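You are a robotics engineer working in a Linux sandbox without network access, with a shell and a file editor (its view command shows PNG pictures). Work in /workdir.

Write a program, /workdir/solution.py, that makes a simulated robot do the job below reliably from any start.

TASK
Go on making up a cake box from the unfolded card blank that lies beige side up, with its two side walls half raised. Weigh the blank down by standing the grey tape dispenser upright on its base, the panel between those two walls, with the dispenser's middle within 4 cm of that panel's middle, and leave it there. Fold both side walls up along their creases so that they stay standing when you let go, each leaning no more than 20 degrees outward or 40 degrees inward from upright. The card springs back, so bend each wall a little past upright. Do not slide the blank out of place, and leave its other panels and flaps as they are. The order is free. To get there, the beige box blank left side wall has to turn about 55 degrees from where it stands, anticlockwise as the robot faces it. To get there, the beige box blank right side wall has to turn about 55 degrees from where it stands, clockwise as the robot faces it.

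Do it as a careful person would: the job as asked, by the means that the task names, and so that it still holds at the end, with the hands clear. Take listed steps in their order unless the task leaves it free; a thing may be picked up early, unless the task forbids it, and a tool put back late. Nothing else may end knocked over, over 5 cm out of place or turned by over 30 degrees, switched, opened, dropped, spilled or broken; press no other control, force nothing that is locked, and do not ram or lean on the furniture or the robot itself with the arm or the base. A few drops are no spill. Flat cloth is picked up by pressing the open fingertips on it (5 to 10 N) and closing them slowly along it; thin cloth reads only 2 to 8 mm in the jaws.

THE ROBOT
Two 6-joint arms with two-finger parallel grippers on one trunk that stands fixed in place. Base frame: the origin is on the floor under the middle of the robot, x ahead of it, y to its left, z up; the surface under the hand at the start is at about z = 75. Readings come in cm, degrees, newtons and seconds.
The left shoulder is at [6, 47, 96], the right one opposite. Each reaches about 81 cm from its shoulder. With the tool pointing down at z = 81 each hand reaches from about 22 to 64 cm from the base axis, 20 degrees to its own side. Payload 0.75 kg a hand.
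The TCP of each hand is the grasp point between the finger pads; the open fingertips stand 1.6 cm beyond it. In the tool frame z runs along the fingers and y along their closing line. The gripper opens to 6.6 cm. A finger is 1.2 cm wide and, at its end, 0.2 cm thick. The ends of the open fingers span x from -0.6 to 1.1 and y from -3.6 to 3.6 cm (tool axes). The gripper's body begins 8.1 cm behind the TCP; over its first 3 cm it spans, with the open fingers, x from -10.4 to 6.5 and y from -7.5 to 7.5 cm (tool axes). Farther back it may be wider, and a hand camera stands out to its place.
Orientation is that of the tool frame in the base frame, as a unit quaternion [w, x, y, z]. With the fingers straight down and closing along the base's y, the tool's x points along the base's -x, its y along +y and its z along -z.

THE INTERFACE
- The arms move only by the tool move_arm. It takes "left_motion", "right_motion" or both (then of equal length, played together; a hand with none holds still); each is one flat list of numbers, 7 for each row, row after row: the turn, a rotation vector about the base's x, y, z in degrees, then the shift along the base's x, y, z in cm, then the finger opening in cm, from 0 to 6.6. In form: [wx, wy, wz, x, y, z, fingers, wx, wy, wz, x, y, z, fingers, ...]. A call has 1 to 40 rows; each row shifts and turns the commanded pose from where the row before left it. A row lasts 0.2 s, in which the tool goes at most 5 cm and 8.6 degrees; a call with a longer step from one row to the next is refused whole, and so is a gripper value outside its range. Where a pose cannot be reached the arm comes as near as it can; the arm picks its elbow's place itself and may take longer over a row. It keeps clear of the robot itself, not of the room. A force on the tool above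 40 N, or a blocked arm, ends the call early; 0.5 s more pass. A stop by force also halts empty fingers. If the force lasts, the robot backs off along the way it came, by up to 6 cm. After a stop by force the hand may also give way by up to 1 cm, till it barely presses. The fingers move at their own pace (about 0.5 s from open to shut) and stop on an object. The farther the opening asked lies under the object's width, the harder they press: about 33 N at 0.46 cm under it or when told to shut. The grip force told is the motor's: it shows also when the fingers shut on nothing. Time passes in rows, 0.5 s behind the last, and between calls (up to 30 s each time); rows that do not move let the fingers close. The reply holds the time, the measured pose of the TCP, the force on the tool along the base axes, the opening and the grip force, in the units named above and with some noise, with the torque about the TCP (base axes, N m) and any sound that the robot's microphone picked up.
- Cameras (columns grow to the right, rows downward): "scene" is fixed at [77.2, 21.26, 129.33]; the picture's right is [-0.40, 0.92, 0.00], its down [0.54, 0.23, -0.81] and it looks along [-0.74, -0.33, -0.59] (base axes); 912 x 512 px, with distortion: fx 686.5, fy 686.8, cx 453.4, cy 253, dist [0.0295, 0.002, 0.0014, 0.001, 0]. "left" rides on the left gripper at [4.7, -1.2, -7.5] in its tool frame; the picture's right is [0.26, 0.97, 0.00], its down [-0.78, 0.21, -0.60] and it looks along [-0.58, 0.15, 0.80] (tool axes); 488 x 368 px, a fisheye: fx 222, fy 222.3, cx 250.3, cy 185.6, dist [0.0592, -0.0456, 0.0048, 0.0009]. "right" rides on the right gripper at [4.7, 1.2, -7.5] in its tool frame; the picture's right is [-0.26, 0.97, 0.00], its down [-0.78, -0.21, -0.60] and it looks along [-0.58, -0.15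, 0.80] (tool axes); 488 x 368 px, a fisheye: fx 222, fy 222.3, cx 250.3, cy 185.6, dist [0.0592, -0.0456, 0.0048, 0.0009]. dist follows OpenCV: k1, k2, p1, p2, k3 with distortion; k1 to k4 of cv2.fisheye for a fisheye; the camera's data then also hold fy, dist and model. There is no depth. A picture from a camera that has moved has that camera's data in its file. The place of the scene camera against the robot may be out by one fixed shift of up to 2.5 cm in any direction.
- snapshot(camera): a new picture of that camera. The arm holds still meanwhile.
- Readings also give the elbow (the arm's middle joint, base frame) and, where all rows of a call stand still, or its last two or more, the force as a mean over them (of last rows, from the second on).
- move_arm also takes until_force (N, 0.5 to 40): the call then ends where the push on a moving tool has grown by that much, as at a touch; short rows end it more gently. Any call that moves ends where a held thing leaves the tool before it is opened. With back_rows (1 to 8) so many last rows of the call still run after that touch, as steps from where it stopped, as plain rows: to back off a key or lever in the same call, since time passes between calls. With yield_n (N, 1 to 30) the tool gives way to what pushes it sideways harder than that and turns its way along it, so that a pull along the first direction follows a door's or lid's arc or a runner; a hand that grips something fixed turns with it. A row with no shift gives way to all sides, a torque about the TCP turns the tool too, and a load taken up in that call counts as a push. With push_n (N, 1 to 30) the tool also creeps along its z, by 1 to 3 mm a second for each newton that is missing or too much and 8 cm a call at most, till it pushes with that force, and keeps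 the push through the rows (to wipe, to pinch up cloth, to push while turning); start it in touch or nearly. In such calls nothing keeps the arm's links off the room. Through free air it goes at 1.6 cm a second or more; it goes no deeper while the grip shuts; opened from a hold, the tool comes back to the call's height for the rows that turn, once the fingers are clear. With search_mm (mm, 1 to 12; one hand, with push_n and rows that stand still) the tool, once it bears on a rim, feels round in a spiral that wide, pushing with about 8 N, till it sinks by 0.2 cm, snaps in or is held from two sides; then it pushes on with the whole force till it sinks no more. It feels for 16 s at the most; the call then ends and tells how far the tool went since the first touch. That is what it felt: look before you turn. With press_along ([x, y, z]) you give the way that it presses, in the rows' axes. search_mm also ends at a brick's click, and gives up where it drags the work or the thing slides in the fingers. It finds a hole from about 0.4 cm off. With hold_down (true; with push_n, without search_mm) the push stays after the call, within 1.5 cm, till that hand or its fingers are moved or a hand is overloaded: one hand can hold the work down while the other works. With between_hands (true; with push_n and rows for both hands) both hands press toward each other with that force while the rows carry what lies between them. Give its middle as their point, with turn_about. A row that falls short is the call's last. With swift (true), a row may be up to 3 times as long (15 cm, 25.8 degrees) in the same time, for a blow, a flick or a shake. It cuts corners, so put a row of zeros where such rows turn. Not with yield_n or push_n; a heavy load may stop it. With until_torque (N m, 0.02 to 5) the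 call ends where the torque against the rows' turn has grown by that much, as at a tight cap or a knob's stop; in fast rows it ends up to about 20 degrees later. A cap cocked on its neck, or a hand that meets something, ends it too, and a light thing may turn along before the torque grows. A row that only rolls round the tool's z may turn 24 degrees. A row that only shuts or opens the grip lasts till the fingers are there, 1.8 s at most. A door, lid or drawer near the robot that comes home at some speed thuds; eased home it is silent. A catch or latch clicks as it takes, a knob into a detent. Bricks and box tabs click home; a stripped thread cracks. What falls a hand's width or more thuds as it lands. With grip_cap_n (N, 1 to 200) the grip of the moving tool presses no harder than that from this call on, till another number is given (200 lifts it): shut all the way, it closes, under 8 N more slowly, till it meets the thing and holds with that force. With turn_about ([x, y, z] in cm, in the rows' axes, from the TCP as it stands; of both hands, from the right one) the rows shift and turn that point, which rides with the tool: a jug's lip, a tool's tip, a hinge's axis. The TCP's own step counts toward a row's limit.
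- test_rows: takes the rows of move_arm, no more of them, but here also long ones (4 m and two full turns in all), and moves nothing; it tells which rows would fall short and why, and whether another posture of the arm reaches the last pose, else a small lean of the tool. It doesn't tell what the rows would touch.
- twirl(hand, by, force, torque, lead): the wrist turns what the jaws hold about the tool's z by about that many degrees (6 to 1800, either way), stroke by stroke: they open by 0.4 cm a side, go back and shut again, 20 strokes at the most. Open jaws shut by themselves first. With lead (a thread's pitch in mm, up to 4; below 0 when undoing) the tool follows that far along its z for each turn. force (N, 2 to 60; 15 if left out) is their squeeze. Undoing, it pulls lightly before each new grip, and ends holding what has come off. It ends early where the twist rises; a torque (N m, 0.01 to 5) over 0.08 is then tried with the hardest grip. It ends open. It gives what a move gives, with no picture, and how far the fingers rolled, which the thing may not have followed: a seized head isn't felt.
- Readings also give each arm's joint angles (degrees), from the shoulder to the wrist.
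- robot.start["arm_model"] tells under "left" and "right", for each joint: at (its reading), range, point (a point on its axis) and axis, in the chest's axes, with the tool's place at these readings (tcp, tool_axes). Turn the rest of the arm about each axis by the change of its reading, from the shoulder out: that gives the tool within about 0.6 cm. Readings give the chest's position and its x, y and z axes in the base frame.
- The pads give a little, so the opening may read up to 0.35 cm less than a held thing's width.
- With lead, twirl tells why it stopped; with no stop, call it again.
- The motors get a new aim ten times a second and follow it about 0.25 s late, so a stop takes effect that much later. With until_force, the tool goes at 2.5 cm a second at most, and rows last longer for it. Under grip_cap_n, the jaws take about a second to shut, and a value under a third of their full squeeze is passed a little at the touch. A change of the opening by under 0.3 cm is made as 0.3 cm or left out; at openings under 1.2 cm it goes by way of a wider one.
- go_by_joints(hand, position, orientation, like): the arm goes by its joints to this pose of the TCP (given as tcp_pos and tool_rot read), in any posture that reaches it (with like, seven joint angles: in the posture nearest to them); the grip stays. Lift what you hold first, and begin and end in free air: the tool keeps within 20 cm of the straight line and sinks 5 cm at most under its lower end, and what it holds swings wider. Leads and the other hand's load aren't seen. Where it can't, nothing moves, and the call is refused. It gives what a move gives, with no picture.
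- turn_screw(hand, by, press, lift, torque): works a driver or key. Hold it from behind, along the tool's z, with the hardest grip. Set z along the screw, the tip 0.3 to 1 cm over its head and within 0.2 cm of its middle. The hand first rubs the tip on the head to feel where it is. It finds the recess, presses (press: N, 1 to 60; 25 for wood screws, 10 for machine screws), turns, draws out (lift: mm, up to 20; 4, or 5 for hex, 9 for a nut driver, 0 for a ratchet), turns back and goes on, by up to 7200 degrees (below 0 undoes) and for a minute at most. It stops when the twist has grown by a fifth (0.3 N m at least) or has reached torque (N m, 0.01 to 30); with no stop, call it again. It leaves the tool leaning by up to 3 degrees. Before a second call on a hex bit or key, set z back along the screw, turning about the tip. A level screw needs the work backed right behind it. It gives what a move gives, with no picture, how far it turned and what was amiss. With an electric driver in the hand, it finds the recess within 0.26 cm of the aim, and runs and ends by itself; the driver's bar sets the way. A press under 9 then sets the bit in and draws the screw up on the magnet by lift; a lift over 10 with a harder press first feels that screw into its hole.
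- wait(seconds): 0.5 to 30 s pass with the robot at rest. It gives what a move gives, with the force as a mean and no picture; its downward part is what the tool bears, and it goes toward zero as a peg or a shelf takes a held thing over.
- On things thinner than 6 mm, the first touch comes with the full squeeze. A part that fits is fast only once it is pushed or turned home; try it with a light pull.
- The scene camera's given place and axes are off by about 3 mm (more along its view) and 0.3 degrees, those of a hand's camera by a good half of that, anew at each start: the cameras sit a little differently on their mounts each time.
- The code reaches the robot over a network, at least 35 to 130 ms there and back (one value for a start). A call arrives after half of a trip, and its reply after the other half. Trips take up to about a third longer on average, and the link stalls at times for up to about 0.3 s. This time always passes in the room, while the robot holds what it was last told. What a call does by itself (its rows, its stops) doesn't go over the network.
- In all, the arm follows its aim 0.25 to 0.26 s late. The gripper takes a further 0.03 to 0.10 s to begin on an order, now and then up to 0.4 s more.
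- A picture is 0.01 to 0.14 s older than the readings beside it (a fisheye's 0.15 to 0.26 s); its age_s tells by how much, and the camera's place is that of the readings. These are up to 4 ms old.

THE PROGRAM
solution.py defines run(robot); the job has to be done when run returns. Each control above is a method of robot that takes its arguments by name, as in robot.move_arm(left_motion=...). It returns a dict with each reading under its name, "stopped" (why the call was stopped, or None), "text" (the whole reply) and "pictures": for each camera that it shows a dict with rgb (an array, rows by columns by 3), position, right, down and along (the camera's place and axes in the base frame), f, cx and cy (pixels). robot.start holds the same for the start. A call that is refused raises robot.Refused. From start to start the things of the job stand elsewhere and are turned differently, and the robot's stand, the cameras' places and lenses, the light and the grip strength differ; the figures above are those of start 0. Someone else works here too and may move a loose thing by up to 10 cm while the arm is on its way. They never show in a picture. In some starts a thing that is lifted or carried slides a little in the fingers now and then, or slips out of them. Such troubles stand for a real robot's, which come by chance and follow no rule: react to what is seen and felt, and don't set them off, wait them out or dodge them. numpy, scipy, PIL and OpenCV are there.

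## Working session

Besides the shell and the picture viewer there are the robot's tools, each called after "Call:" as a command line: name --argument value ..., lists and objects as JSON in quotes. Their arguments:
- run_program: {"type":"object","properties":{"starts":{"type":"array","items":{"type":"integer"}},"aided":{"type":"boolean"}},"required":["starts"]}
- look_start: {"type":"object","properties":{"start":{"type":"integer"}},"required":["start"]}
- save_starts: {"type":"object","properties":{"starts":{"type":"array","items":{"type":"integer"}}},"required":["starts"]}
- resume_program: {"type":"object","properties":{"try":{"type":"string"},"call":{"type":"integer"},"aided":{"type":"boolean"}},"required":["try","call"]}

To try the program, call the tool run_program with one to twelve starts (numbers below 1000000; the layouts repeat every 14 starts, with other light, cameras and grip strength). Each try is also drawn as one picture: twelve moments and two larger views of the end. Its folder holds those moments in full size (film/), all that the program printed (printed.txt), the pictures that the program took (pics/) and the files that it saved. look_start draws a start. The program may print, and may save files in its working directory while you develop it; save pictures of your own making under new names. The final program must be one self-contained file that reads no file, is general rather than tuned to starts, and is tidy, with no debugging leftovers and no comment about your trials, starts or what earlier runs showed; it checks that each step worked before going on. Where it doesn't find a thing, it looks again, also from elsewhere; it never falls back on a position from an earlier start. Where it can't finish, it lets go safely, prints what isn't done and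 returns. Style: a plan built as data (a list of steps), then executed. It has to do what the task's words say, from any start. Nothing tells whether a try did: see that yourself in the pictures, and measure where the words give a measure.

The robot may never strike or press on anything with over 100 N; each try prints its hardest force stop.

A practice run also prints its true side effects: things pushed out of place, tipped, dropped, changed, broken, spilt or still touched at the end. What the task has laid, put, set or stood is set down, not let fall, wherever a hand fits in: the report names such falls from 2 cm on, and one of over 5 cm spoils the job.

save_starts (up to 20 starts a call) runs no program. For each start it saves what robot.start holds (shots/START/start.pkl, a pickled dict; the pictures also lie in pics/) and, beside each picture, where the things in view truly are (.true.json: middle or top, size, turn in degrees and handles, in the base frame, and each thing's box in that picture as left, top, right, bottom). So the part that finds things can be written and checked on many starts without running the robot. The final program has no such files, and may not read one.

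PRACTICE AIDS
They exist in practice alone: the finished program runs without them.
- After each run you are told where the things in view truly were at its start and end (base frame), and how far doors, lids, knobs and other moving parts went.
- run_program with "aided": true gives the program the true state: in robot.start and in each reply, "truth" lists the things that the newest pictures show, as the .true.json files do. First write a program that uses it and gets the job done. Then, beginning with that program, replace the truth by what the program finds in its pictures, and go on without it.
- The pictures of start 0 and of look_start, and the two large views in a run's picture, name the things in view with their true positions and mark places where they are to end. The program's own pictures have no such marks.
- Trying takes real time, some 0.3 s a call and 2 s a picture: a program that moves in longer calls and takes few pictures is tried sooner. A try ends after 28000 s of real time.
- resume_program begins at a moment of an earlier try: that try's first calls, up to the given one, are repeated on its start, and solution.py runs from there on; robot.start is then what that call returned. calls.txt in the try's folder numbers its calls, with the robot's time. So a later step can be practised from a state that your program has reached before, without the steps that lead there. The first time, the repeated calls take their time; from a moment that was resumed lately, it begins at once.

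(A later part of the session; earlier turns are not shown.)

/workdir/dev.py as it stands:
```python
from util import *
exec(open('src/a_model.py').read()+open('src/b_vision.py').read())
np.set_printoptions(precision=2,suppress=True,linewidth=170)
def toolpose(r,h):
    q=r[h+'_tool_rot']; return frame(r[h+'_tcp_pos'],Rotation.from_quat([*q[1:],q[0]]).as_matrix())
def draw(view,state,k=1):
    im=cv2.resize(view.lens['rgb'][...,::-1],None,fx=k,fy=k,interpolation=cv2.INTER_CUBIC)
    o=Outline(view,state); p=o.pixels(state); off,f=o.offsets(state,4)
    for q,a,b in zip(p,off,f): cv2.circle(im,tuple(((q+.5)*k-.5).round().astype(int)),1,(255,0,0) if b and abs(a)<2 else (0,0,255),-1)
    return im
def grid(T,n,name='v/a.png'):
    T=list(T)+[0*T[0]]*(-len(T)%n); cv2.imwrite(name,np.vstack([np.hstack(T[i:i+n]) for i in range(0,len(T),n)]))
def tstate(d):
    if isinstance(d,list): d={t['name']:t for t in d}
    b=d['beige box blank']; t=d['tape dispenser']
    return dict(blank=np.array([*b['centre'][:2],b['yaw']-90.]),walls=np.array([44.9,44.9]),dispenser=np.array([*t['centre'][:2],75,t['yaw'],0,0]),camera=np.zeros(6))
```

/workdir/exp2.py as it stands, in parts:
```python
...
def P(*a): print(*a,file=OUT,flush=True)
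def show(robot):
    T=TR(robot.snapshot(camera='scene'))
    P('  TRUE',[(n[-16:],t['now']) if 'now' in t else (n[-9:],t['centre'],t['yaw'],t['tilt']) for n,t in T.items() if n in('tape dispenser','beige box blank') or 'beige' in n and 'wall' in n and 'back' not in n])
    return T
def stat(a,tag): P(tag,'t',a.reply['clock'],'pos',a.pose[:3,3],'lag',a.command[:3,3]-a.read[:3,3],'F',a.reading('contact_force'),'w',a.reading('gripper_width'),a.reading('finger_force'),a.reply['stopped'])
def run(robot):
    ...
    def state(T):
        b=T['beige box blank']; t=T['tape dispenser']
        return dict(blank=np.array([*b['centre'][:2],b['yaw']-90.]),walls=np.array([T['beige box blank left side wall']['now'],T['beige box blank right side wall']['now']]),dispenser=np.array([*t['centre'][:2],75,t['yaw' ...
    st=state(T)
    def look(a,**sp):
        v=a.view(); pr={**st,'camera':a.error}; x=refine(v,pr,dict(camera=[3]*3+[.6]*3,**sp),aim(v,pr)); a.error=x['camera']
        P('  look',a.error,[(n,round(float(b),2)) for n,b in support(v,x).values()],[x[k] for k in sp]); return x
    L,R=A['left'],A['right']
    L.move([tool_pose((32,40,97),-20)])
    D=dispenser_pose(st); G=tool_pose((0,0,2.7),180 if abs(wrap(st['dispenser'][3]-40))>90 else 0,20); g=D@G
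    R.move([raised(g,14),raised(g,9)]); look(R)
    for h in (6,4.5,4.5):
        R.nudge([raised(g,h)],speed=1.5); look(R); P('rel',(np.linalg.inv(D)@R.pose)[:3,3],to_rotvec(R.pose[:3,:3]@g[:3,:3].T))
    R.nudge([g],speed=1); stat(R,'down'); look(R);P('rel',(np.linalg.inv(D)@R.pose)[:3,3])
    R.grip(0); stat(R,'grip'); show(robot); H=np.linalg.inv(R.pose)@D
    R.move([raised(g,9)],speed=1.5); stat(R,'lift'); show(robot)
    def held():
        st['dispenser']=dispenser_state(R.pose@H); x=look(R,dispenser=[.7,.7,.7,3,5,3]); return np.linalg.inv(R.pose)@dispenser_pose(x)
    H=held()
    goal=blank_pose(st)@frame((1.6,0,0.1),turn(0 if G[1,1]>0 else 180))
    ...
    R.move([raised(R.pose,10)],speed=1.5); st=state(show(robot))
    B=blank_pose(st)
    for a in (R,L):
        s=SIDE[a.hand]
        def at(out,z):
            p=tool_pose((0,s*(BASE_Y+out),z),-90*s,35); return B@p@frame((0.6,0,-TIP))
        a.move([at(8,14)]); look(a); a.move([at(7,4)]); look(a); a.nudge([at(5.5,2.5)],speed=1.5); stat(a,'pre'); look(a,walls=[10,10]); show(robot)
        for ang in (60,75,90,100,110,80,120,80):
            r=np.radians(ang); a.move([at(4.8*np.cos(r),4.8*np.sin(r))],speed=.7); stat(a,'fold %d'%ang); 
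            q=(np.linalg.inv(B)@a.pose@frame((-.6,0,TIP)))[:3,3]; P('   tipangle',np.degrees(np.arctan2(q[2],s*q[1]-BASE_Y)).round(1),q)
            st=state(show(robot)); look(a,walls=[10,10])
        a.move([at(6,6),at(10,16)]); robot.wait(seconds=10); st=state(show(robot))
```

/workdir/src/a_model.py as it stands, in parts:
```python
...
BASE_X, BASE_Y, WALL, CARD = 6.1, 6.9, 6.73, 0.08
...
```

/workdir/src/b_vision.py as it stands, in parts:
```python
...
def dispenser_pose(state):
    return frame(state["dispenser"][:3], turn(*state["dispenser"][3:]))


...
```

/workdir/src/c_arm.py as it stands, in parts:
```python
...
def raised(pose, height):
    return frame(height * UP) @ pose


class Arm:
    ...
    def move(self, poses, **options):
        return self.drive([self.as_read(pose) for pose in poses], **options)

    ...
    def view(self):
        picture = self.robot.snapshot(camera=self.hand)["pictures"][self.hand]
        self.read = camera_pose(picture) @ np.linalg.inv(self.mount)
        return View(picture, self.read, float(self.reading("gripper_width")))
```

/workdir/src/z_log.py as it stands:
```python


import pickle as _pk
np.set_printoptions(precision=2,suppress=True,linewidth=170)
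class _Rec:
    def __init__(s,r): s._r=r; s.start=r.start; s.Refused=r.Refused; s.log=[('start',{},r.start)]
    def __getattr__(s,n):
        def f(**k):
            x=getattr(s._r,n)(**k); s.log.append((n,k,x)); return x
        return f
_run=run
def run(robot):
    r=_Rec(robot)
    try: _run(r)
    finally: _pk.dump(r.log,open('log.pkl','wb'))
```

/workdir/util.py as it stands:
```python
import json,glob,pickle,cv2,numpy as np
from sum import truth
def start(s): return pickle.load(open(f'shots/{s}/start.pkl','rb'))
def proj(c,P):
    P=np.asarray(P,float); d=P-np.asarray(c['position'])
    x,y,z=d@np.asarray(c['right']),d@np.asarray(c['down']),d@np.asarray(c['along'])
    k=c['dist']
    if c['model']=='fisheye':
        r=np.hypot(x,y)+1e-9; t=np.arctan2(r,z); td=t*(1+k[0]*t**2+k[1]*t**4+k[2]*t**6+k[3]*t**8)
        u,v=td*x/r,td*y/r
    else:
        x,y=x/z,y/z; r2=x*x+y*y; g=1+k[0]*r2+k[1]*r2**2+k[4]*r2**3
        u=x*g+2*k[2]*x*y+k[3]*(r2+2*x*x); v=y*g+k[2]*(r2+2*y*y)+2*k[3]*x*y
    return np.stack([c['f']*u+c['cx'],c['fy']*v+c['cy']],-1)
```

Call:
run_program --starts '[10]' --aided true

```text
start 10: the program ran to its end; ended at 103 s after 103 calls; force stops 0; side effects: blank was pushed out of place; picture: runs/003_start10/film.png
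truly, at the start (base frame, cm): tape dispenser middle [36.2, -23.3, 78.6], turned -91.0 degrees; beige box blank middle [40.5, 1.4, 75.0], turned 90.0 degrees; beige box blank left side wall middle [40.5, -7.9, 77.4], turned to 44.9 degrees (shut 90.0, open 0.0); beige box blank right side wall middle [40.5, 10.7, 77.4], turned to 44.9 degrees (shut 90.0, open 0.0); beige box blank right front hook flap middle [30.7, 11.8, 76.4], turned to 10.5 degrees (shut 90.0, open 0.0); beige box blank right back hook flap middle [50.5, 11.8, 75.6], turned to 8.6 degrees (shut 90.0, open 0.0); beige box blank front wall middle [31.1, 1.4, 75.7], turned to 11.5 degrees (shut 90.0, open 0.0); beige box blank left front hook flap middle [30.6, -9.0, 76.2], turned to 6.5 degrees (shut 90.0, open 0.0); beige box blank back wall middle [49.9, 1.4, 75.0], turned to -0.0 degrees (shut 90.0, open 0.0); beige box blank left back hook flap middle [50.5, -9.0, 75.4], turned to 5.6 degrees (shut 90.0, open 0.0); beige box blank right dust flap middle [59.3, 6.0, 75.7], turned to 163.6 degrees (shut 90.0, open 0.0); top green box blank tuck flap middle [54.8, 31.3, 75.8], turned to -0.1 degrees (shut 90.0, open 0.0); green box blank tuck flap middle [54.8, 31.3, 75.7], turned to -0.1 degrees (shut 90.0, open 0.0); beige box blank lid middle [59.3, 1.4, 75.0], turned to 0.0 degrees (shut 90.0, open 0.0); green box blank tuck flap middle [54.5, 31.9, 75.4], turned to 0.0 degrees (shut 90.0, open 0.0); top green box blank left dust flap middle [62.0, 22.5, 75.8], turned to 0.0 degrees (shut 90.0, open 0.0)
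truly, at the end (base frame, cm): tape dispenser middle [28.7, -21.6, 78.6], turned -98.0 degrees; beige box blank middle [41.4, 9.6, 75.0], turned 83.0 degrees; beige box blank left side wall middle [40.2, 0.3, 77.4], turned to 44.8 degrees (shut 90.0, open 0.0); beige box blank right side wall middle [42.5, 18.8, 77.4], turned to 44.7 degrees (shut 90.0, open 0.0); beige box blank right front hook flap middle [32.8, 21.1, 76.4], turned to 10.7 degrees (shut 90.0, open 0.0); beige box blank right back hook flap middle [52.6, 18.7, 75.6], turned to 8.7 degrees (shut 90.0, open 0.0); beige box blank front wall middle [32.1, 10.7, 75.7], turned to 11.3 degrees (shut 90.0, open 0.0); beige box blank back wall middle [50.7, 8.4, 75.0], turned to -0.0 degrees (shut 90.0, open 0.0); beige box blank left back hook flap middle [50.1, -2.0, 75.4], turned to 5.7 degrees (shut 90.0, open 0.0); top green box blank tuck flap middle [54.8, 31.3, 75.8], turned to -0.1 degrees (shut 90.0, open 0.0); green box blank tuck flap middle [54.8, 31.3, 75.7], turned to -0.1 degrees (shut 90.0, open 0.0); green box blank tuck flap middle [54.5, 31.9, 75.4], turned to 0.0 degrees (shut 90.0, open 0.0); green box blank tuck flap middle [54.6, 32.1, 75.3], turned to 0.0 degrees (shut 90.0, open 0.0); beige box blank left front hook flap middle [30.3, 0.4, 76.2], turned to 6.7 degrees (shut 90.0, open 0.0); top green box blank left dust flap middle [62.0, 22.5, 75.8], turned to 0.0 degrees (shut 90.0, open 0.0); beige box blank right dust flap middle [60.6, 11.9, 75.7], turned to 163.3 degrees (shut 90.0, open 0.0)
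truly, parts that move: beige box blank left side wall turns from 90 (shut) to 0 (open) degrees: 44.9 at the start, 42.1 to 48.8 on the way, 44.8 at the end; beige box blank right side wall turns from 90 (shut) to 0 (open) degrees: 44.9 at the start, 44.6 to 44.9 on the way, 44.7 at the end; beige box blank right front hook flap turns from 90 (shut) to 0 (open) degrees: 10.5 at the start, 10.5 to 10.8 on the way, 10.7 at the end; beige box blank right back hook flap turns from 90 (shut) to 0 (open) degrees: 8.6 at the start, 8.6 to 8.7 on the way, 8.7 at the end; beige box blank front wall turns from 90 (shut) to 0 (open) degrees: 11.5 at the start, 11.1 to 11.5 on the way, 11.3 at the end; beige box blank left front hook flap turns from 90 (shut) to 0 (open) degrees: 6.5 at the start, 6.5 to 6.7 on the way, 6.7 at the end; beige box blank back wall turns from 90 (shut) to 0 (open) degrees: -0 at the start, -0.1 to -0 on the way, -0 at the end; beige box blank left back hook flap turns from 90 (shut) to 0 (open) degrees: 5.6 at the start, 5.6 to 5.7 on the way, 5.7 at the end
```

```bash
cd /workdir; cat $(ls -d runs/* | tail -1)/out.txt | sed 's/ side wall//g; s/ank front wall/front/'
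```

```text
  look [ 0.66  0.58  3.17 -0.1   0.13  0.17] [(83, 0.82), (26, 0.9), (42, 0.98), (0, 0.0)] []
  look [ 0.26  1.05  2.99  0.03 -0.23  0.29] [(80, 1.0), (42, 0.98), (44, 1.0), (0, 0.0)] []
rel [0.46 0.28 8.71] [-0.33  0.43 -0.49]
  look [ 0.21  1.02  2.72 -0.08 -0.25  0.23] [(79, 1.0), (39, 1.0), (44, 1.0), (4, 0.06)] []
rel [-0.02 -0.05  7.15] [ 0.01 -0.01 -0.35]
  look [ 0.22  1.01  2.76 -0.05 -0.27  0.25] [(79, 1.0), (39, 1.0), (44, 1.0), (4, 0.06)] []
rel [ 0.03 -0.09  7.06] [-0.1   0.11 -0.3 ]
down t 13.1 pos [ 36.32 -23.17  77.97] lag [-0.05 -0.07 -0.97] F [3.6 1.3 8.1] w 6.58 0.0 None
  look [ 0.44  0.98  2.41 -0.14 -0.24  0.19] [(44, 0.96), (16, 1.0), (39, 0.97), (1, 0.01)] []
rel [-0.17 -0.    2.87]
grip t 15.2 pos [ 36.1  -23.18  77.73] lag [ 0.08 -0.03 -0.79] F [2.7 1.9 6.1] w 0.0 21.4 None
  TRUE [('dispenser', [28.7, -21.6, 78.6], -98.0, 0), ('box blank', [40.5, 1.4, 75.0], 90.0, 0), ('k left', 44.9), (' right', 44.9), ('blfront', 11.5)]
lift t 17.4 pos [ 35.52 -23.58  85.86] lag [0.68 0.28 0.84] F [ -2.7   0.9 -10.8] w 0.0 21.6 None
  TRUE [('dispenser', [28.7, -21.6, 78.6], -98.0, 0), ('box blank', [40.5, 1.4, 75.0], 90.0, 0), ('k left', 44.9), (' right', 44.9), ('blfront', 11.5)]
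  look [ 0.44  0.98  2.41 -0.14 -0.24  0.19] [(0, 0.0), (0, 0.0), (0, 0.0), (0, 0.0)] [array([ 35.48, -23.75,  83.13, -90.91,  -1.08,  -2.92])]
over t 21.2 pos [42.05  1.31 88.02] lag [ 0.18  0.2  -0.21] F [-15.  -26.8  -2. ] w 0.0 21.3 None
  look [-3.44  0.21  2.13 -0.18 -0.83 -0.49] [(11, 0.85), (4, 1.0), (13, 0.87), (2, 0.1)] [array([  41.96,    1.13,   85.27, -179.51,    0.57,   -0.22])]
  TRUE [('dispenser', [28.7, -21.6, 78.6], -98.0, 0), ('box blank', [40.5, 1.4, 75.0], 90.0, 0), ('k left', 44.9), (' right', 44.9), ('blfront', 11.5)]
lower t 23.8 pos [42.19  1.12 81.62] lag [ 0.16  0.08 -0.66] F [4.  5.6 5.2] w 0.0 21.2 None
  look [-1.91  2.01  2.35  0.58 -1.26 -0.66] [(13, 1.0), (18, 0.95), (12, 1.0), (0, 0.0)] [array([ 42.11,   1.53,  79.53, 179.81,   0.49,  -0.12])]
  TRUE [('dispenser', [28.7, -21.6, 78.6], -98.0, 0), ('box blank', [40.5, 1.4, 75.0], 90.0, 0), ('k left', 44.9), (' right', 44.9), ('blfront', 11.5)]
lower t 25.6 pos [42.78  0.57 78.44] lag [ 0.34  0.08 -0.58] F [-2.2 -1.3  5. ] w 0.0 21.4 None
  look [-2.3   2.16  2.63  0.91 -1.07 -0.55] [(14, 0.93), (12, 0.92), (12, 1.0), (0, 0.0)] [array([ 41.88,   1.38,  76.5 , 179.8 ,  -0.3 ,   0.22])]
  TRUE [('dispenser', [28.7, -21.6, 78.6], -98.0, 0), ('box blank', [40.5, 1.4, 75.0], 90.0, 0), ('k left', 44.9), (' right', 44.9), ('blfront', 11.5)]
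lower t 27.2 pos [43.32  0.91 77.2 ] lag [ 0.34 -0.06 -0.63] F [2.4 6.7 4.5] w 0.0 21.3 None
  look [-2.66  2.09  2.68  1.01 -1.02 -0.66] [(4, 1.0), (9, 1.0), (7, 1.0), (0, 0.0)] [array([  42.1 ,    1.53,   75.15, -179.88,    0.1 ,   -0.14])]
  TRUE [('dispenser', [28.7, -21.6, 78.6], -98.0, 0), ('box blank', [40.5, 1.4, 75.0], 90.0, 0), ('k left', 44.9), (' right', 44.9), ('blfront', 11.5)]
lower t 28.6 pos [43.39  0.88 76.57] lag [ 0.38 -0.1  -0.66] F [1.6 6.7 5.7] w 0.0 21.4 None
  look [-2.66  2.3   2.76  1.03 -1.02 -0.66] [(0, 0.0), (9, 1.0), (0, 0.0), (0, 0.0)] [array([ 42.07,   1.47,  74.6 , 179.98,   0.27,  -0.17])]
  TRUE [('dispenser', [28.7, -21.6, 78.6], -98.0, 0), ('box blank', [40.5, 1.4, 75.0], 90.0, 0), ('k left', 44.9), (' right', 44.9), ('blfront', 11.4)]
open t 30.7 pos [43.86  0.67 76.73] lag [-0.07  0.11 -0.82] F [4.  5.6 8.5] w 6.55 0.0 None
  TRUE [('dispenser', [28.7, -21.6, 78.6], -98.0, 0), ('box blank', [41.0, 3.8, 75.0], 89.0, 0), ('k left', 44.8), (' right', 44.6), ('blfront', 11.2)]
  TRUE [('dispenser', [28.7, -21.6, 78.6], -98.0, 0), ('box blank', [40.6, 3.4, 75.0], 89.0, 0), ('k left', 44.6), (' right', 44.7), ('blfront', 11.4)]
  look [ 0.98 -0.03  2.97  0.34  0.18 -0.  ] [(220, 0.98), (20, 1.0), (42, 0.98), (0, 0.0)] []
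  look [ 1.33 -0.05  2.95  0.36  0.13  0.07] [(97, 1.0), (14, 1.0), (46, 1.0), (0, 0.0)] []
pre t 40.0 pos [ 40.53 -10.59  78.52] lag [ 0.41  0.15 -0.36] F [-9.8 -9.8  5.8] w 6.59 0.1 None
  look [ 1.19 -0.    2.93  0.44  0.09 -0.02] [(68, 1.0), (11, 1.0), (41, 1.0), (0, 0.0)] [array([43.8 , 44.19])]
  TRUE [('dispenser', [28.7, -21.6, 78.6], -98.0, 0), ('box blank', [40.6, 3.4, 75.0], 89.0, 0), ('k left', 44.6), (' right', 44.7), ('blfront', 11.4)]
fold 60 t 42.5 pos [40.07 -7.63 80.17] lag [ 0.34  0.32 -0.05] F [-11.2  -9.5   1.9] w 6.59 0.1 None
   tipangle 57.1 [-0.36 -9.62  4.21]
  TRUE [('dispenser', [28.7, -21.6, 78.6], -98.0, 0), ('box blank', [40.5, 4.3, 75.1], 88.0, 0), ('k left', 48.8), (' right', 44.7), ('blfront', 11.3)]
  look [ 0.95 -0.04  3.44  0.43 -0.01 -0.22] [(135, 0.99), (11, 1.0), (44, 1.0), (0, 0.0)] [array([48.13, 44.48])]
fold 75 t 44.2 pos [40.09 -6.43 80.88] lag [ 0.34  0.28 -0.28] F [-10.3  -9.9   3.7] w 6.59 0.2 None
   tipangle 72.8 [-0.37 -8.42  4.92]
  TRUE [('dispenser', [28.7, -21.6, 78.6], -98.0, 0), ('box blank', [40.7, 5.9, 75.0], 87.0, 0), ('k left', 44.6), (' right', 44.7), ('blfront', 11.1)]
  look [ 0.84  0.18  3.08  0.43  0.03 -0.07] [(145, 0.99), (11, 1.0), (45, 1.0), (0, 0.0)] [array([44.06, 44.36])]
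fold 90 t 45.9 pos [40.31 -5.23 81.12] lag [ 0.15  0.32 -0.35] F [-12.9 -10.8   5.5] w 6.59 0.0 None
   tipangle 86.5 [-0.17 -7.21  5.16]
  TRUE [('dispenser', [28.7, -21.6, 78.6], -98.0, 0), ('box blank', [40.9, 6.9, 75.0], 86.0, 0), ('k left', 43.7), (' right', 44.7), ('blfront', 11.3)]
  look [ 0.86  0.15  2.78  0.35 -0.03 -0.1 ] [(152, 1.0), (11, 1.0), (45, 1.0), (0, 0.0)] [array([43.1 , 44.89])]
fold 100 t 47.5 pos [40.22 -4.33 81.02] lag [ 0.25  0.25 -0.33] F [-12.9 -12.3   4. ] w 6.59 0.1 None
   tipangle 96.6 [-0.26 -6.31  5.07]
  TRUE [('dispenser', [28.7, -21.6, 78.6], -98.0, 0), ('box blank', [41.1, 8.0, 75.0], 86.0, 0), ('k left', 43.6), (' right', 44.7), ('blfront', 11.2)]
  look [ 0.77  0.18  3.64  0.51 -0.04 -0.14] [(154, 0.99), (11, 1.0), (45, 1.0), (0, 0.0)] [array([42.95, 44.75])]
fold 110 t 49.1 pos [40.12 -3.54 80.78] lag [ 0.37  0.27 -0.31] F [-11.4 -12.2   5.4] w 6.59 0.1 None
   tipangle 105.8 [-0.4  -5.53  4.82]
  TRUE [('dispenser', [28.7, -21.6, 78.6], -98.0, 0), ('box blank', [41.3, 9.1, 75.0], 84.0, 0), ('k left', 42.1), (' right', 44.7), ('blfront', 11.3)]
  look [ 0.73  0.19  3.49  0.5  -0.03 -0.13] [(147, 0.97), (11, 1.0), (45, 1.0), (0, 0.0)] [array([41.44, 44.81])]
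fold 80 t 51.0 pos [39.74 -5.88 79.22] lag [0.7  0.14 1.48] F [13.6 12.3 -7.9] w 6.59 0.1 None
   tipangle 72.7 [-0.75 -7.9   3.23]
  TRUE [('dispenser', [28.7, -21.6, 78.6], -98.0, 0), ('box blank', [41.3, 9.2, 75.0], 84.0, 0), ('k left', 44.4), (' right', 44.7), ('blfront', 11.3)]
  look [ 0.87  0.25  3.42  0.42  0.07 -0.08] [(82, 0.95), (14, 1.0), (45, 1.0), (0, 0.0)] [array([43.74, 44.41])]
fold 120 t 53.2 pos [40.2  -2.79 80.37] lag [ 0.3   0.29 -0.24] F [-11.8 -12.    4. ] w 6.59 0.0 None
   tipangle 115.6 [-0.32 -4.78  4.41]
  TRUE [('dispenser', [28.7, -21.6, 78.6], -98.0, 0), ('box blank', [41.3, 9.5, 75.0], 83.0, 0), ('k left', 45.8), (' right', 44.7), ('blfront', 11.3)]
  look [ 0.68  0.22  3.05  0.35 -0.04 -0.15] [(145, 0.98), (10, 1.0), (44, 1.0), (0, 0.0)] [array([45.07, 44.53])]
fold 80 t 55.3 pos [39.96 -5.82 79.26] lag [0.48 0.08 1.43] F [12.1 12.3 -8.7] w 6.59 0.1 None
   tipangle 74.1 [-0.53 -7.84  3.27]
  TRUE [('dispenser', [28.7, -21.6, 78.6], -98.0, 0), ('box blank', [41.4, 9.6, 75.0], 83.0, 0), ('k left', 44.8), (' right', 44.7), ('blfront', 11.3)]
  look [ 0.89  0.23  3.01  0.39  0.04 -0.06] [(81, 0.96), (15, 1.0), (45, 1.0), (0, 0.0)] [array([44.09, 44.47])]
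  TRUE [('dispenser', [28.7, -21.6, 78.6], -98.0, 0), ('box blank', [41.4, 9.6, 75.0], 83.0, 0), ('k left', 44.8), (' right', 44.7), ('blfront', 11.3)]
  look [-1.54  3.37  1.41  0.37  0.54  0.62] [(200, 0.98), (40, 1.0), (17, 1.0), (0, 0.0)] []
  look [-2.08  3.28  1.68  0.51  0.36  0.71] [(136, 0.98), (34, 1.0), (26, 0.79), (0, 0.0)] []
pre t 75.1 pos [40.4  17.29 78.26] lag [ 0.09 -0.19 -0.83] F [-1.6  2.7  6.4] w 6.59 0.1 None
  look [-2.07  3.22  1.87  0.48  0.37  0.63] [(100, 0.99), (35, 1.0), (22, 0.96), (0, 0.0)] [array([44.33, 44.38])]
  TRUE [('dispenser', [28.7, -21.6, 78.6], -98.0, 0), ('box blank', [41.4, 9.6, 75.0], 83.0, 0), ('k left', 44.8), (' right', 44.7), ('blfront', 11.3)]
fold 60 t 77.5 pos [40.28 14.68 79.68] lag [ 0.5  -0.57  0.44] F [-6.1  4.8 -3.4] w 6.59 0.1 None
   tipangle 51.3 [-0.56  9.87  3.71]
  TRUE [('dispenser', [28.7, -21.6, 78.6], -98.0, 0), ('box blank', [41.4, 9.6, 75.0], 83.0, 0), ('k left', 44.8), (' right', 44.7), ('blfront', 11.3)]
  look [-1.74  3.7   1.96  0.53  0.34  0.6 ] [(74, 0.95), (34, 1.0), (11, 1.0), (0, 0.0)] [array([44.93, 45.38])]
fold 75 t 79.1 pos [40.12 13.57 80.03] lag [ 0.65 -0.62  0.57] F [-5.6  4.1 -2.6] w 6.59 0.0 None
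   tipangle 65.5 [-0.72  8.75  4.06]
  TRUE [('dispenser', [28.7, -21.6, 78.6], -98.0, 0), ('box blank', [41.4, 9.6, 75.0], 83.0, 0), ('k left', 44.8), (' right', 44.7), ('blfront', 11.3)]
  look [-1.59  3.77  2.15  0.53  0.24  0.62] [(66, 0.93), (33, 1.0), (0, 0.0), (0, 0.0)] [array([45.14, 44.7 ])]
fold 90 t 80.6 pos [40.24 12.14 80.78] lag [ 0.5  -0.43 -0.01] F [-9.1  7.5  1.5] w 6.59 0.0 None
   tipangle 85.0 [-0.56  7.32  4.81]
  TRUE [('dispenser', [28.7, -21.6, 78.6], -98.0, 0), ('box blank', [41.4, 9.6, 75.0], 83.0, 0), ('k left', 44.8), (' right', 44.7), ('blfront', 11.3)]
  look [-1.58  3.91  1.99  0.54  0.33  0.61] [(68, 0.93), (30, 1.0), (0, 0.0), (0, 0.0)] [array([45.44, 44.7 ])]
fold 100 t 82.2 pos [40.35 11.2  81.03] lag [ 0.38 -0.33 -0.34] F [-11.1   9.8   4.5] w 6.59 0.0 None
   tipangle 95.8 [-0.43  6.38  5.07]
  TRUE [('dispenser', [28.7, -21.6, 78.6], -98.0, 0), ('box blank', [41.4, 9.6, 75.0], 83.0, 0), ('k left', 44.8), (' right', 44.7), ('blfront', 11.3)]
  look [-1.58  3.75  2.15  0.44  0.45  0.58] [(75, 0.9), (29, 1.0), (0, 0.0), (0, 0.0)] [array([45.04, 44.7 ])]
fold 110 t 83.8 pos [40.36 10.48 80.84] lag [ 0.35 -0.42 -0.37] F [-11.7   8.9   5.4] w 6.59 0.1 None
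   tipangle 104.2 [-0.4   5.66  4.88]
  TRUE [('dispenser', [28.7, -21.6, 78.6], -98.0, 0), ('box blank', [41.4, 9.6, 75.0], 83.0, 0), ('k left', 44.8), (' right', 44.7), ('blfront', 11.3)]
  look [-1.62  3.79  2.27  0.43  0.45  0.58] [(73, 0.92), (28, 1.0), (0, 0.0), (0, 0.0)] [array([45.35, 44.7 ])]
fold 80 t 85.8 pos [40.39 12.77 79.73] lag [ 0.37 -0.23  0.97] F [ 6.3 -6.5 -8.4] w 6.59 0.0 None
   tipangle 74.2 [-0.44  7.96  3.75]
  TRUE [('dispenser', [28.7, -21.6, 78.6], -98.0, 0), ('box blank', [41.4, 9.6, 75.0], 83.0, 0), ('k left', 44.8), (' right', 44.7), ('blfront', 11.3)]
  look [-1.5   3.74  2.06  0.53  0.29  0.61] [(60, 0.92), (32, 1.0), (0, 0.0), (0, 0.0)] [array([44.85, 44.7 ])]
fold 120 t 87.9 pos [40.36  9.63 80.52] lag [ 0.34 -0.32 -0.4 ] F [-11.8   9.7   5. ] w 6.59 0.1 None
   tipangle 114.6 [-0.4   4.81  4.57]
  TRUE [('dispenser', [28.7, -21.6, 78.6], -98.0, 0), ('box blank', [41.4, 9.6, 75.0], 83.0, 0), ('k left', 44.8), (' right', 44.7), ('blfront', 11.3)]
  look [-1.57  3.85  1.9   0.46  0.43  0.55] [(69, 0.95), (27, 1.0), (0, 0.0), (0, 0.0)] [array([45.12, 44.7 ])]
fold 80 t 90.0 pos [40.38 12.64 79.66] lag [ 0.38 -0.1   1.03] F [ 12.8 -10.   -9.9] w 6.59 0.1 None
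   tipangle 75.8 [-0.44  7.83  3.69]
  TRUE [('dispenser', [28.7, -21.6, 78.6], -98.0, 0), ('box blank', [41.4, 9.6, 75.0], 83.0, 0), ('k left', 44.8), (' right', 44.7), ('blfront', 11.3)]
  look [-1.49  3.81  2.11  0.52  0.24  0.61] [(60, 0.92), (32, 1.0), (0, 0.0), (0, 0.0)] [array([45. , 44.7])]
  TRUE [('dispenser', [28.7, -21.6, 78.6], -98.0, 0), ('box blank', [41.4, 9.6, 75.0], 83.0, 0), ('k left', 44.8), (' right', 44.7), ('blfront', 11.3)]
```

```bash
cd /workdir; python3 - <<'E'
s=open('exp2.py').read()
s=s.replace("    R.move([raised(g,14),raised(g,9)]); look(R)\n","    R.move([raised(g,14),raised(g,9)]); st=state(show(robot)); D=dispenser_pose(st); g=D@G; R.move([raised(g,9)]); look(R)\n")
s=s.replace("stat(a,'fold %d'%ang); ","").replace("P('   tipangle',np.degrees(np.arctan2(q[2],s*q[1]-BASE_Y)).round(1),q)","P(ang,'tipangle',np.degrees(np.arctan2(q[2],s*q[1]-BASE_Y)).round(1))").replace("st=state(show(robot)); look(a,walls=[10,10])","st=state(show(robot)); a.view(); (L if a is R else R).view()")
s=s.replace("[(n[-16:],t['now']) if 'now' in t else (n[-9:],t['centre'],t['yaw'],t['tilt'])","*[t['now'] if 'now' in t else (*t['centre'],t['yaw'],t['tilt'])")
open('exp2.py','w').write(s)
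E
cat src/a_model.py src/b_vision.py src/c_arm.py exp2.py src/z_log.py > solution.py
```

```text
(no output)
```

Call:
run_program --starts '[10]' --aided true

```text
start 10: the program ran to its end; ended at 102 s after 121 calls; force stops 0; side effects: none; picture: runs/004_start10/film.png
truly, at the start (base frame, cm): tape dispenser middle [36.2, -23.3, 78.6], turned -91.0 degrees; beige box blank middle [40.5, 1.4, 75.0], turned 90.0 degrees; beige box blank left side wall middle [40.5, -7.9, 77.4], turned to 44.9 degrees (shut 90.0, open 0.0); beige box blank right side wall middle [40.5, 10.7, 77.4], turned to 44.9 degrees (shut 90.0, open 0.0); beige box blank right front hook flap middle [30.7, 11.8, 76.4], turned to 10.5 degrees (shut 90.0, open 0.0); beige box blank right back hook flap middle [50.5, 11.8, 75.6], turned to 8.6 degrees (shut 90.0, open 0.0); beige box blank front wall middle [31.1, 1.4, 75.7], turned to 11.5 degrees (shut 90.0, open 0.0); beige box blank left front hook flap middle [30.6, -9.0, 76.2], turned to 6.5 degrees (shut 90.0, open 0.0); beige box blank back wall middle [49.9, 1.4, 75.0], turned to -0.0 degrees (shut 90.0, open 0.0); beige box blank left back hook flap middle [50.5, -9.0, 75.4], turned to 5.6 degrees (shut 90.0, open 0.0); beige box blank right dust flap middle [59.3, 6.0, 75.7], turned to 163.6 degrees (shut 90.0, open 0.0); top green box blank tuck flap middle [54.8, 31.3, 75.8], turned to -0.1 degrees (shut 90.0, open 0.0); green box blank tuck flap middle [54.8, 31.3, 75.7], turned to -0.1 degrees (shut 90.0, open 0.0); beige box blank lid middle [59.3, 1.4, 75.0], turned to 0.0 degrees (shut 90.0, open 0.0); green box blank tuck flap middle [54.5, 31.9, 75.4], turned to 0.0 degrees (shut 90.0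, open 0.0); top green box blank left dust flap middle [62.0, 22.5, 75.8], turned to 0.0 degrees (shut 90.0, open 0.0)
truly, at the end (base frame, cm): tape dispenser middle [42.1, 0.8, 78.7], turned -180.0 degrees; beige box blank middle [40.5, 1.3, 75.0], turned 90.0 degrees; beige box blank left side wall middle [40.6, -5.7, 78.4], turned to 89.1 degrees (shut 90.0, open 0.0); beige box blank right side wall middle [40.5, 7.4, 78.3], turned to 104.2 degrees (shut 90.0, open 0.0); beige box blank right front hook flap middle [30.6, 11.6, 76.4], turned to 10.7 degrees (shut 90.0, open 0.0); beige box blank right back hook flap middle [50.5, 11.8, 75.6], turned to 8.7 degrees (shut 90.0, open 0.0); beige box blank left front hook flap middle [30.7, -9.2, 76.2], turned to 6.7 degrees (shut 90.0, open 0.0); beige box blank left back hook flap middle [50.6, -9.0, 75.4], turned to 5.7 degrees (shut 90.0, open 0.0); top green box blank tuck flap middle [54.8, 31.3, 75.8], turned to -0.1 degrees (shut 90.0, open 0.0); green box blank tuck flap middle [54.8, 31.3, 75.7], turned to -0.1 degrees (shut 90.0, open 0.0); green box blank tuck flap middle [54.5, 31.9, 75.4], turned to 0.0 degrees (shut 90.0, open 0.0); green box blank tuck flap middle [54.6, 32.1, 75.3], turned to 0.0 degrees (shut 90.0, open 0.0); beige box blank front wall middle [31.2, 1.3, 75.7], turned to 11.2 degrees (shut 90.0, open 0.0); beige box blank back wall middle [50.0, 1.4, 75.0], turned to 0.0 degrees (shut 90.0, open 0.0); top green box blank left dust flap middle [62.0, 22.5, 75.8], turned to 0.0 degrees (shut 90.0, open 0.0); green box blank left dust flap middle [62.0, 22.5, 75.7], turned to 0.0 degrees (shut 90.0, open 0.0)
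truly, parts that move: beige box blank left side wall turns from 90 (shut) to 0 (open) degrees: 44.9 at the start, 44.6 to 105.9 on the way, 89.1 at the end; beige box blank right side wall turns from 90 (shut) to 0 (open) degrees: 44.9 at the start, 44.7 to 120.7 on the way, 104.2 at the end; beige box blank right front hook flap turns from 90 (shut) to 0 (open) degrees: 10.5 at the start, 10.5 to 10.7 on the way, 10.7 at the end; beige box blank right back hook flap turns from 90 (shut) to 0 (open) degrees: 8.6 at the start, 8.6 to 8.7 on the way, 8.7 at the end; beige box blank front wall turns from 90 (shut) to 0 (open) degrees: 11.5 at the start, 11.2 to 11.5 on the way, 11.2 at the end; beige box blank left front hook flap turns from 90 (shut) to 0 (open) degrees: 6.5 at the start, 6.5 to 6.7 on the way, 6.7 at the end; beige box blank back wall turns from 90 (shut) to 0 (open) degrees: -0 at the start, -0 to -0 on the way, 0 at the end; beige box blank left back hook flap turns from 90 (shut) to 0 (open) degrees: 5.6 at the start, 5.6 to 5.7 on the way, 5.7 at the end
```

```bash
cd /workdir; cat $(ls -d runs/* | tail -1)/out.txt
```

```text
  TRUE (36.2, -23.3, 78.6, -91.0, 0) (40.5, 1.4, 75.0, 90.0, 0) 44.9 44.9 11.5
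  look [ 1.06  0.9   3.36  0.11  0.18 -0.1 ] [(92, 0.95), (25, 0.86), (42, 0.98), (57, 1.0)] []
  look [ 0.51  1.01  3.1   0.12  0.12 -0.07] [(79, 0.95), (38, 0.95), (44, 1.0), (57, 0.97)] []
rel [0.12 0.1  8.69] [-0.62  0.02 -0.27]
  look [ 0.72  1.05  3.07  0.17  0.12 -0.17] [(74, 0.99), (35, 0.92), (44, 1.0), (64, 0.94)] []
rel [-0.08  0.09  6.97] [ 0.17  0.2  -0.21]
  look [ 0.68  1.09  3.04  0.16  0.13 -0.15] [(75, 0.95), (35, 0.9), (44, 1.0), (62, 0.9)] []
rel [0.04 0.01 6.87] [-0.16  0.09 -0.24]
down t 14.1 pos [ 36.3  -23.2   78.14] lag [-0.08 -0.06 -0.88] F [3.2 1.2 6.9] w 6.59 0.1 None
  look [ 0.82  1.    2.96  0.22  0.14 -0.14] [(46, 0.92), (15, 0.75), (40, 1.0), (47, 0.65)] []
rel [-0.11  0.12  3.13]
grip t 16.0 pos [ 36.28 -23.19  78.14] lag [-0.   -0.06 -0.87] F [ 2.2 -1.8  8.7] w 5.78 31.0 None
  TRUE (36.2, -23.3, 78.6, -91.0, 0) (40.5, 1.4, 75.0, 90.0, 0) 44.9 44.9 11.5
lift t 18.3 pos [ 35.3  -23.77  85.22] lag [0.9  0.47 1.48] F [ -1.5   2.3 -17.9] w 5.78 31.0 None
  TRUE (35.2, -23.9, 85.7, -89.0, 4) (40.5, 1.4, 75.0, 90.0, 0) 44.9 44.9 11.5
  look [ 0.03 -0.99  3.7   0.12  0.15 -0.23] [(7, 1.0), (0, 0.0), (9, 0.75), (25, 0.54)] [array([ 35.15, -24.03,  82.09, -89.78,  -1.95,  -1.17])]
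over t 22.0 pos [41.88  0.95 87.31] lag [0.37 0.46 0.81] F [-17.6 -30.   -7.5] w 5.78 30.8 None
  look [-3.8   0.97  2.86  0.48 -0.53 -0.59] [(22, 1.0), (6, 1.0), (19, 0.9), (25, 0.36)] [array([  42.1 ,   -0.05,   83.84, -180.06,   -1.04,    4.42])]
  TRUE (42.5, -0.1, 87.4, -180.0, 4) (40.5, 1.4, 75.0, 90.0, 0) 44.9 44.9 11.5
lower t 24.2 pos [42.34  1.42 82.5 ] lag [0.21 0.52 0.54] F [ 4.7  5.4 -0.4] w 5.78 30.8 None
  look [-3.4   1.49  2.8   0.67 -0.57 -0.53] [(2, 0.67), (18, 1.0), (10, 1.0), (28, 0.35)] [array([ 42.39,   1.38,  79.28, 179.67,  -0.91,  -1.24])]
  TRUE (42.7, 0.9, 82.9, 180.0, 2) (40.5, 1.4, 75.0, 90.0, 0) 44.9 44.9 11.5
lower t 26.0 pos [42.2   1.51 80.15] lag [0.2  0.47 0.27] F [3.2 5.2 1.2] w 5.78 30.9 None
  look [-3.48  1.51  2.69  0.67 -0.6  -0.63] [(2, 1.0), (11, 1.0), (4, 1.0), (24, 0.32)] [array([ 42.15,   1.45,  76.82, 179.99,   0.62,  -0.43])]
  TRUE (42.3, 1.0, 80.5, -180.0, 1) (40.5, 1.4, 75.0, 90.0, 0) 44.9 44.9 11.5
lower t 27.6 pos [42.06  1.41 78.18] lag [0.32 0.52 0.42] F [-15.1 -27.    1. ] w 5.78 31.5 None
  look [-3.52  1.63  2.11  0.66 -0.61 -0.7 ] [(4, 0.17), (6, 1.0), (0, 0.0), (29, 0.39)] [array([  41.9 ,    1.41,   74.82, -179.8 ,   -0.32,    0.03])]
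  TRUE (42.2, 1.0, 78.7, -180.0, 0) (40.6, 1.5, 75.0, 90.0, 0) 44.8 44.8 11.3
lower t 29.0 pos [42.08  1.5  78.08] lag [0.47 0.41 0.23] F [-16.1 -26.8   3.4] w 5.78 31.0 None
  look [-3.66  1.69  2.04  0.66 -0.62 -0.68] [(4, 0.17), (6, 0.86), (0, 0.0), (27, 0.36)] [array([ 41.97,   1.51,  74.78, 180.01,  -0.28,   0.06])]
  TRUE (42.2, 1.1, 78.7, 180.0, 0) (40.6, 1.6, 75.0, 90.0, 0) 44.8 44.8 11.3
open t 31.1 pos [42.28  1.52 78.21] lag [0.27 0.38 0.12] F [ -6.3 -10.2   2.9] w 6.59 0.0 None
  TRUE (42.2, 1.1, 78.7, 180.0, 0) (40.7, 1.6, 75.0, 90.0, 0) 44.8 44.8 11.3
  TRUE (42.1, 0.8, 78.7, -180.0, 0) (40.5, 1.3, 75.0, 90.0, 0) 44.6 44.7 11.2
  look [ 1.32 -0.19  2.7   0.21  0.25  0.09] [(214, 0.98), (19, 1.0), (39, 0.95), (61, 0.92)] []
  look [ 1.62 -0.23  2.55  0.27  0.21  0.17] [(68, 0.99), (0, 0.0), (22, 1.0), (20, 0.77)] []
pre t 40.5 pos [ 40.42 -12.65  78.42] lag [ 0.42  0.22 -0.54] F [-9.3 -8.5  7.5] w 6.59 0.1 None
  look [1.12 0.04 2.7  0.33 0.16 0.04] [(40, 0.98), (0, 0.0), (18, 0.95), (36, 0.9)] [array([44.6 , 43.01])]
  TRUE (42.1, 0.8, 78.7, -180.0, 0) (40.5, 1.3, 75.0, 90.0, 0) 44.6 44.7 11.2
60 tipangle 52.8
  TRUE (42.1, 0.8, 78.7, -180.0, 0) (40.5, 1.3, 75.0, 90.0, 0) 52.3 44.7 11.2
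75 tipangle 69.4
  TRUE (42.1, 0.8, 78.7, -180.0, 0) (40.5, 1.3, 75.0, 90.0, 0) 64.1 44.7 11.2
90 tipangle 85.1
  TRUE (42.1, 0.8, 78.7, -180.0, 0) (40.5, 1.3, 75.0, 90.0, 0) 77.0 44.7 11.2
100 tipangle 94.1
  TRUE (42.1, 0.8, 78.7, -180.0, 0) (40.5, 1.3, 75.0, 90.0, 0) 86.0 44.7 11.2
110 tipangle 102.7
  TRUE (42.1, 0.8, 78.7, -180.0, 0) (40.5, 1.3, 75.0, 90.0, 0) 95.1 44.7 11.2
80 tipangle 73.1
  TRUE (42.1, 0.8, 78.7, -180.0, 0) (40.5, 1.3, 75.0, 90.0, 0) 78.5 44.7 11.2
120 tipangle 112.9
  TRUE (42.1, 0.8, 78.7, -180.0, 0) (40.5, 1.3, 75.0, 90.0, 0) 105.8 44.7 11.2
80 tipangle 73.4
  TRUE (42.1, 0.8, 78.7, -180.0, 0) (40.5, 1.3, 75.0, 90.0, 0) 89.1 44.7 11.2
  TRUE (42.1, 0.8, 78.7, -180.0, 0) (40.5, 1.3, 75.0, 90.0, 0) 89.1 44.7 11.2
  look [-1.28  3.41  1.07  0.36  0.51  0.61] [(177, 0.96), (35, 0.9), (19, 1.0), (52, 0.87)] []
  look [-2.11  3.43  1.2   0.51  0.4   0.65] [(77, 0.96), (26, 0.67), (0, 0.0), (10, 0.62)] []
pre t 74.5 pos [39.99 15.39 77.98] lag [ 0.4  -0.21 -0.61] F [-7.9  7.2  7.2] w 6.59 0.0 None
  look [-1.87  3.52  1.44  0.48  0.35  0.6 ] [(22, 1.0), (24, 0.89), (0, 0.0), (28, 0.72)] [array([81.61, 44.7 ])]
  TRUE (42.1, 0.8, 78.7, -180.0, 0) (40.5, 1.3, 75.0, 90.0, 0) 89.1 44.7 11.2
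60 tipangle 51.9
  TRUE (42.1, 0.8, 78.7, -180.0, 0) (40.5, 1.3, 75.0, 90.0, 0) 89.1 59.3 11.2
75 tipangle 68.6
  TRUE (42.1, 0.8, 78.7, -180.0, 0) (40.5, 1.3, 75.0, 90.0, 0) 89.1 70.1 11.2
90 tipangle 86.4
  TRUE (42.1, 0.8, 78.7, -180.0, 0) (40.5, 1.3, 75.0, 90.0, 0) 89.1 87.7 11.2
100 tipangle 95.7
  TRUE (42.1, 0.8, 78.7, -180.0, 0) (40.5, 1.3, 75.0, 90.0, 0) 89.1 98.0 11.2
110 tipangle 104.4
  TRUE (42.1, 0.8, 78.7, -180.0, 0) (40.5, 1.3, 75.0, 90.0, 0) 89.1 108.2 11.2
80 tipangle 75.6
  TRUE (42.1, 0.8, 78.7, -180.0, 0) (40.5, 1.3, 75.0, 90.0, 0) 89.1 91.7 11.2
120 tipangle 115.6
  TRUE (42.1, 0.8, 78.7, -180.0, 0) (40.5, 1.3, 75.0, 90.0, 0) 89.1 120.7 11.2
80 tipangle 75.3
  TRUE (42.1, 0.8, 78.7, -180.0, 0) (40.5, 1.3, 75.0, 90.0, 0) 89.1 104.2 11.2
  TRUE (42.1, 0.8, 78.7, -180.0, 0) (40.5, 1.3, 75.0, 90.0, 0) 89.1 104.2 11.2
```

```bash
cd /workdir; python3 - <<'E'
from dev import *
L=pickle.load(open('runs/004_start10/log.pkl','rb'))
S=[(i,k['camera']) for i,(n,k,r) in enumerate(L) if n=='snapshot']
print(' '.join(f'{i}{c[0]}' for i,c in S))
R=[i for i,c in S if c=='right']; Lf=[i for i,c in S if c=='left']
T=[list(L[i][2]['pictures'].values())[0]['rgb'][...,::-1] for i in [R[3],R[4],R[5],R[6],R[8],R[13],R[20],Lf[6],Lf[8],Lf[10],Lf[-2],R[-2]]]
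grid(T,4)
E
```

```text
3s 5r 7r 9r 11r 13r 15s 17s 18r 20r 21s 23r 24s 26r 27s 29r 30s 32r 33s 35s 37s 39r 41r 43r 44s 46s 47r 48l 50s 51r 52l 54s 55r 56l 58s 59r 60l 62s 63r 64l 66s 67r 68l 70s 71r 72l 74s 75r 76l 79s 81l 83l 85l 86s 88s 89l 90r 92s 93l 94r 96s 97l 98r 100s 101l 102r 104s 105l 106r 108s 109l 110r 112s 113l 114r 116s 117l 118r 121s
```

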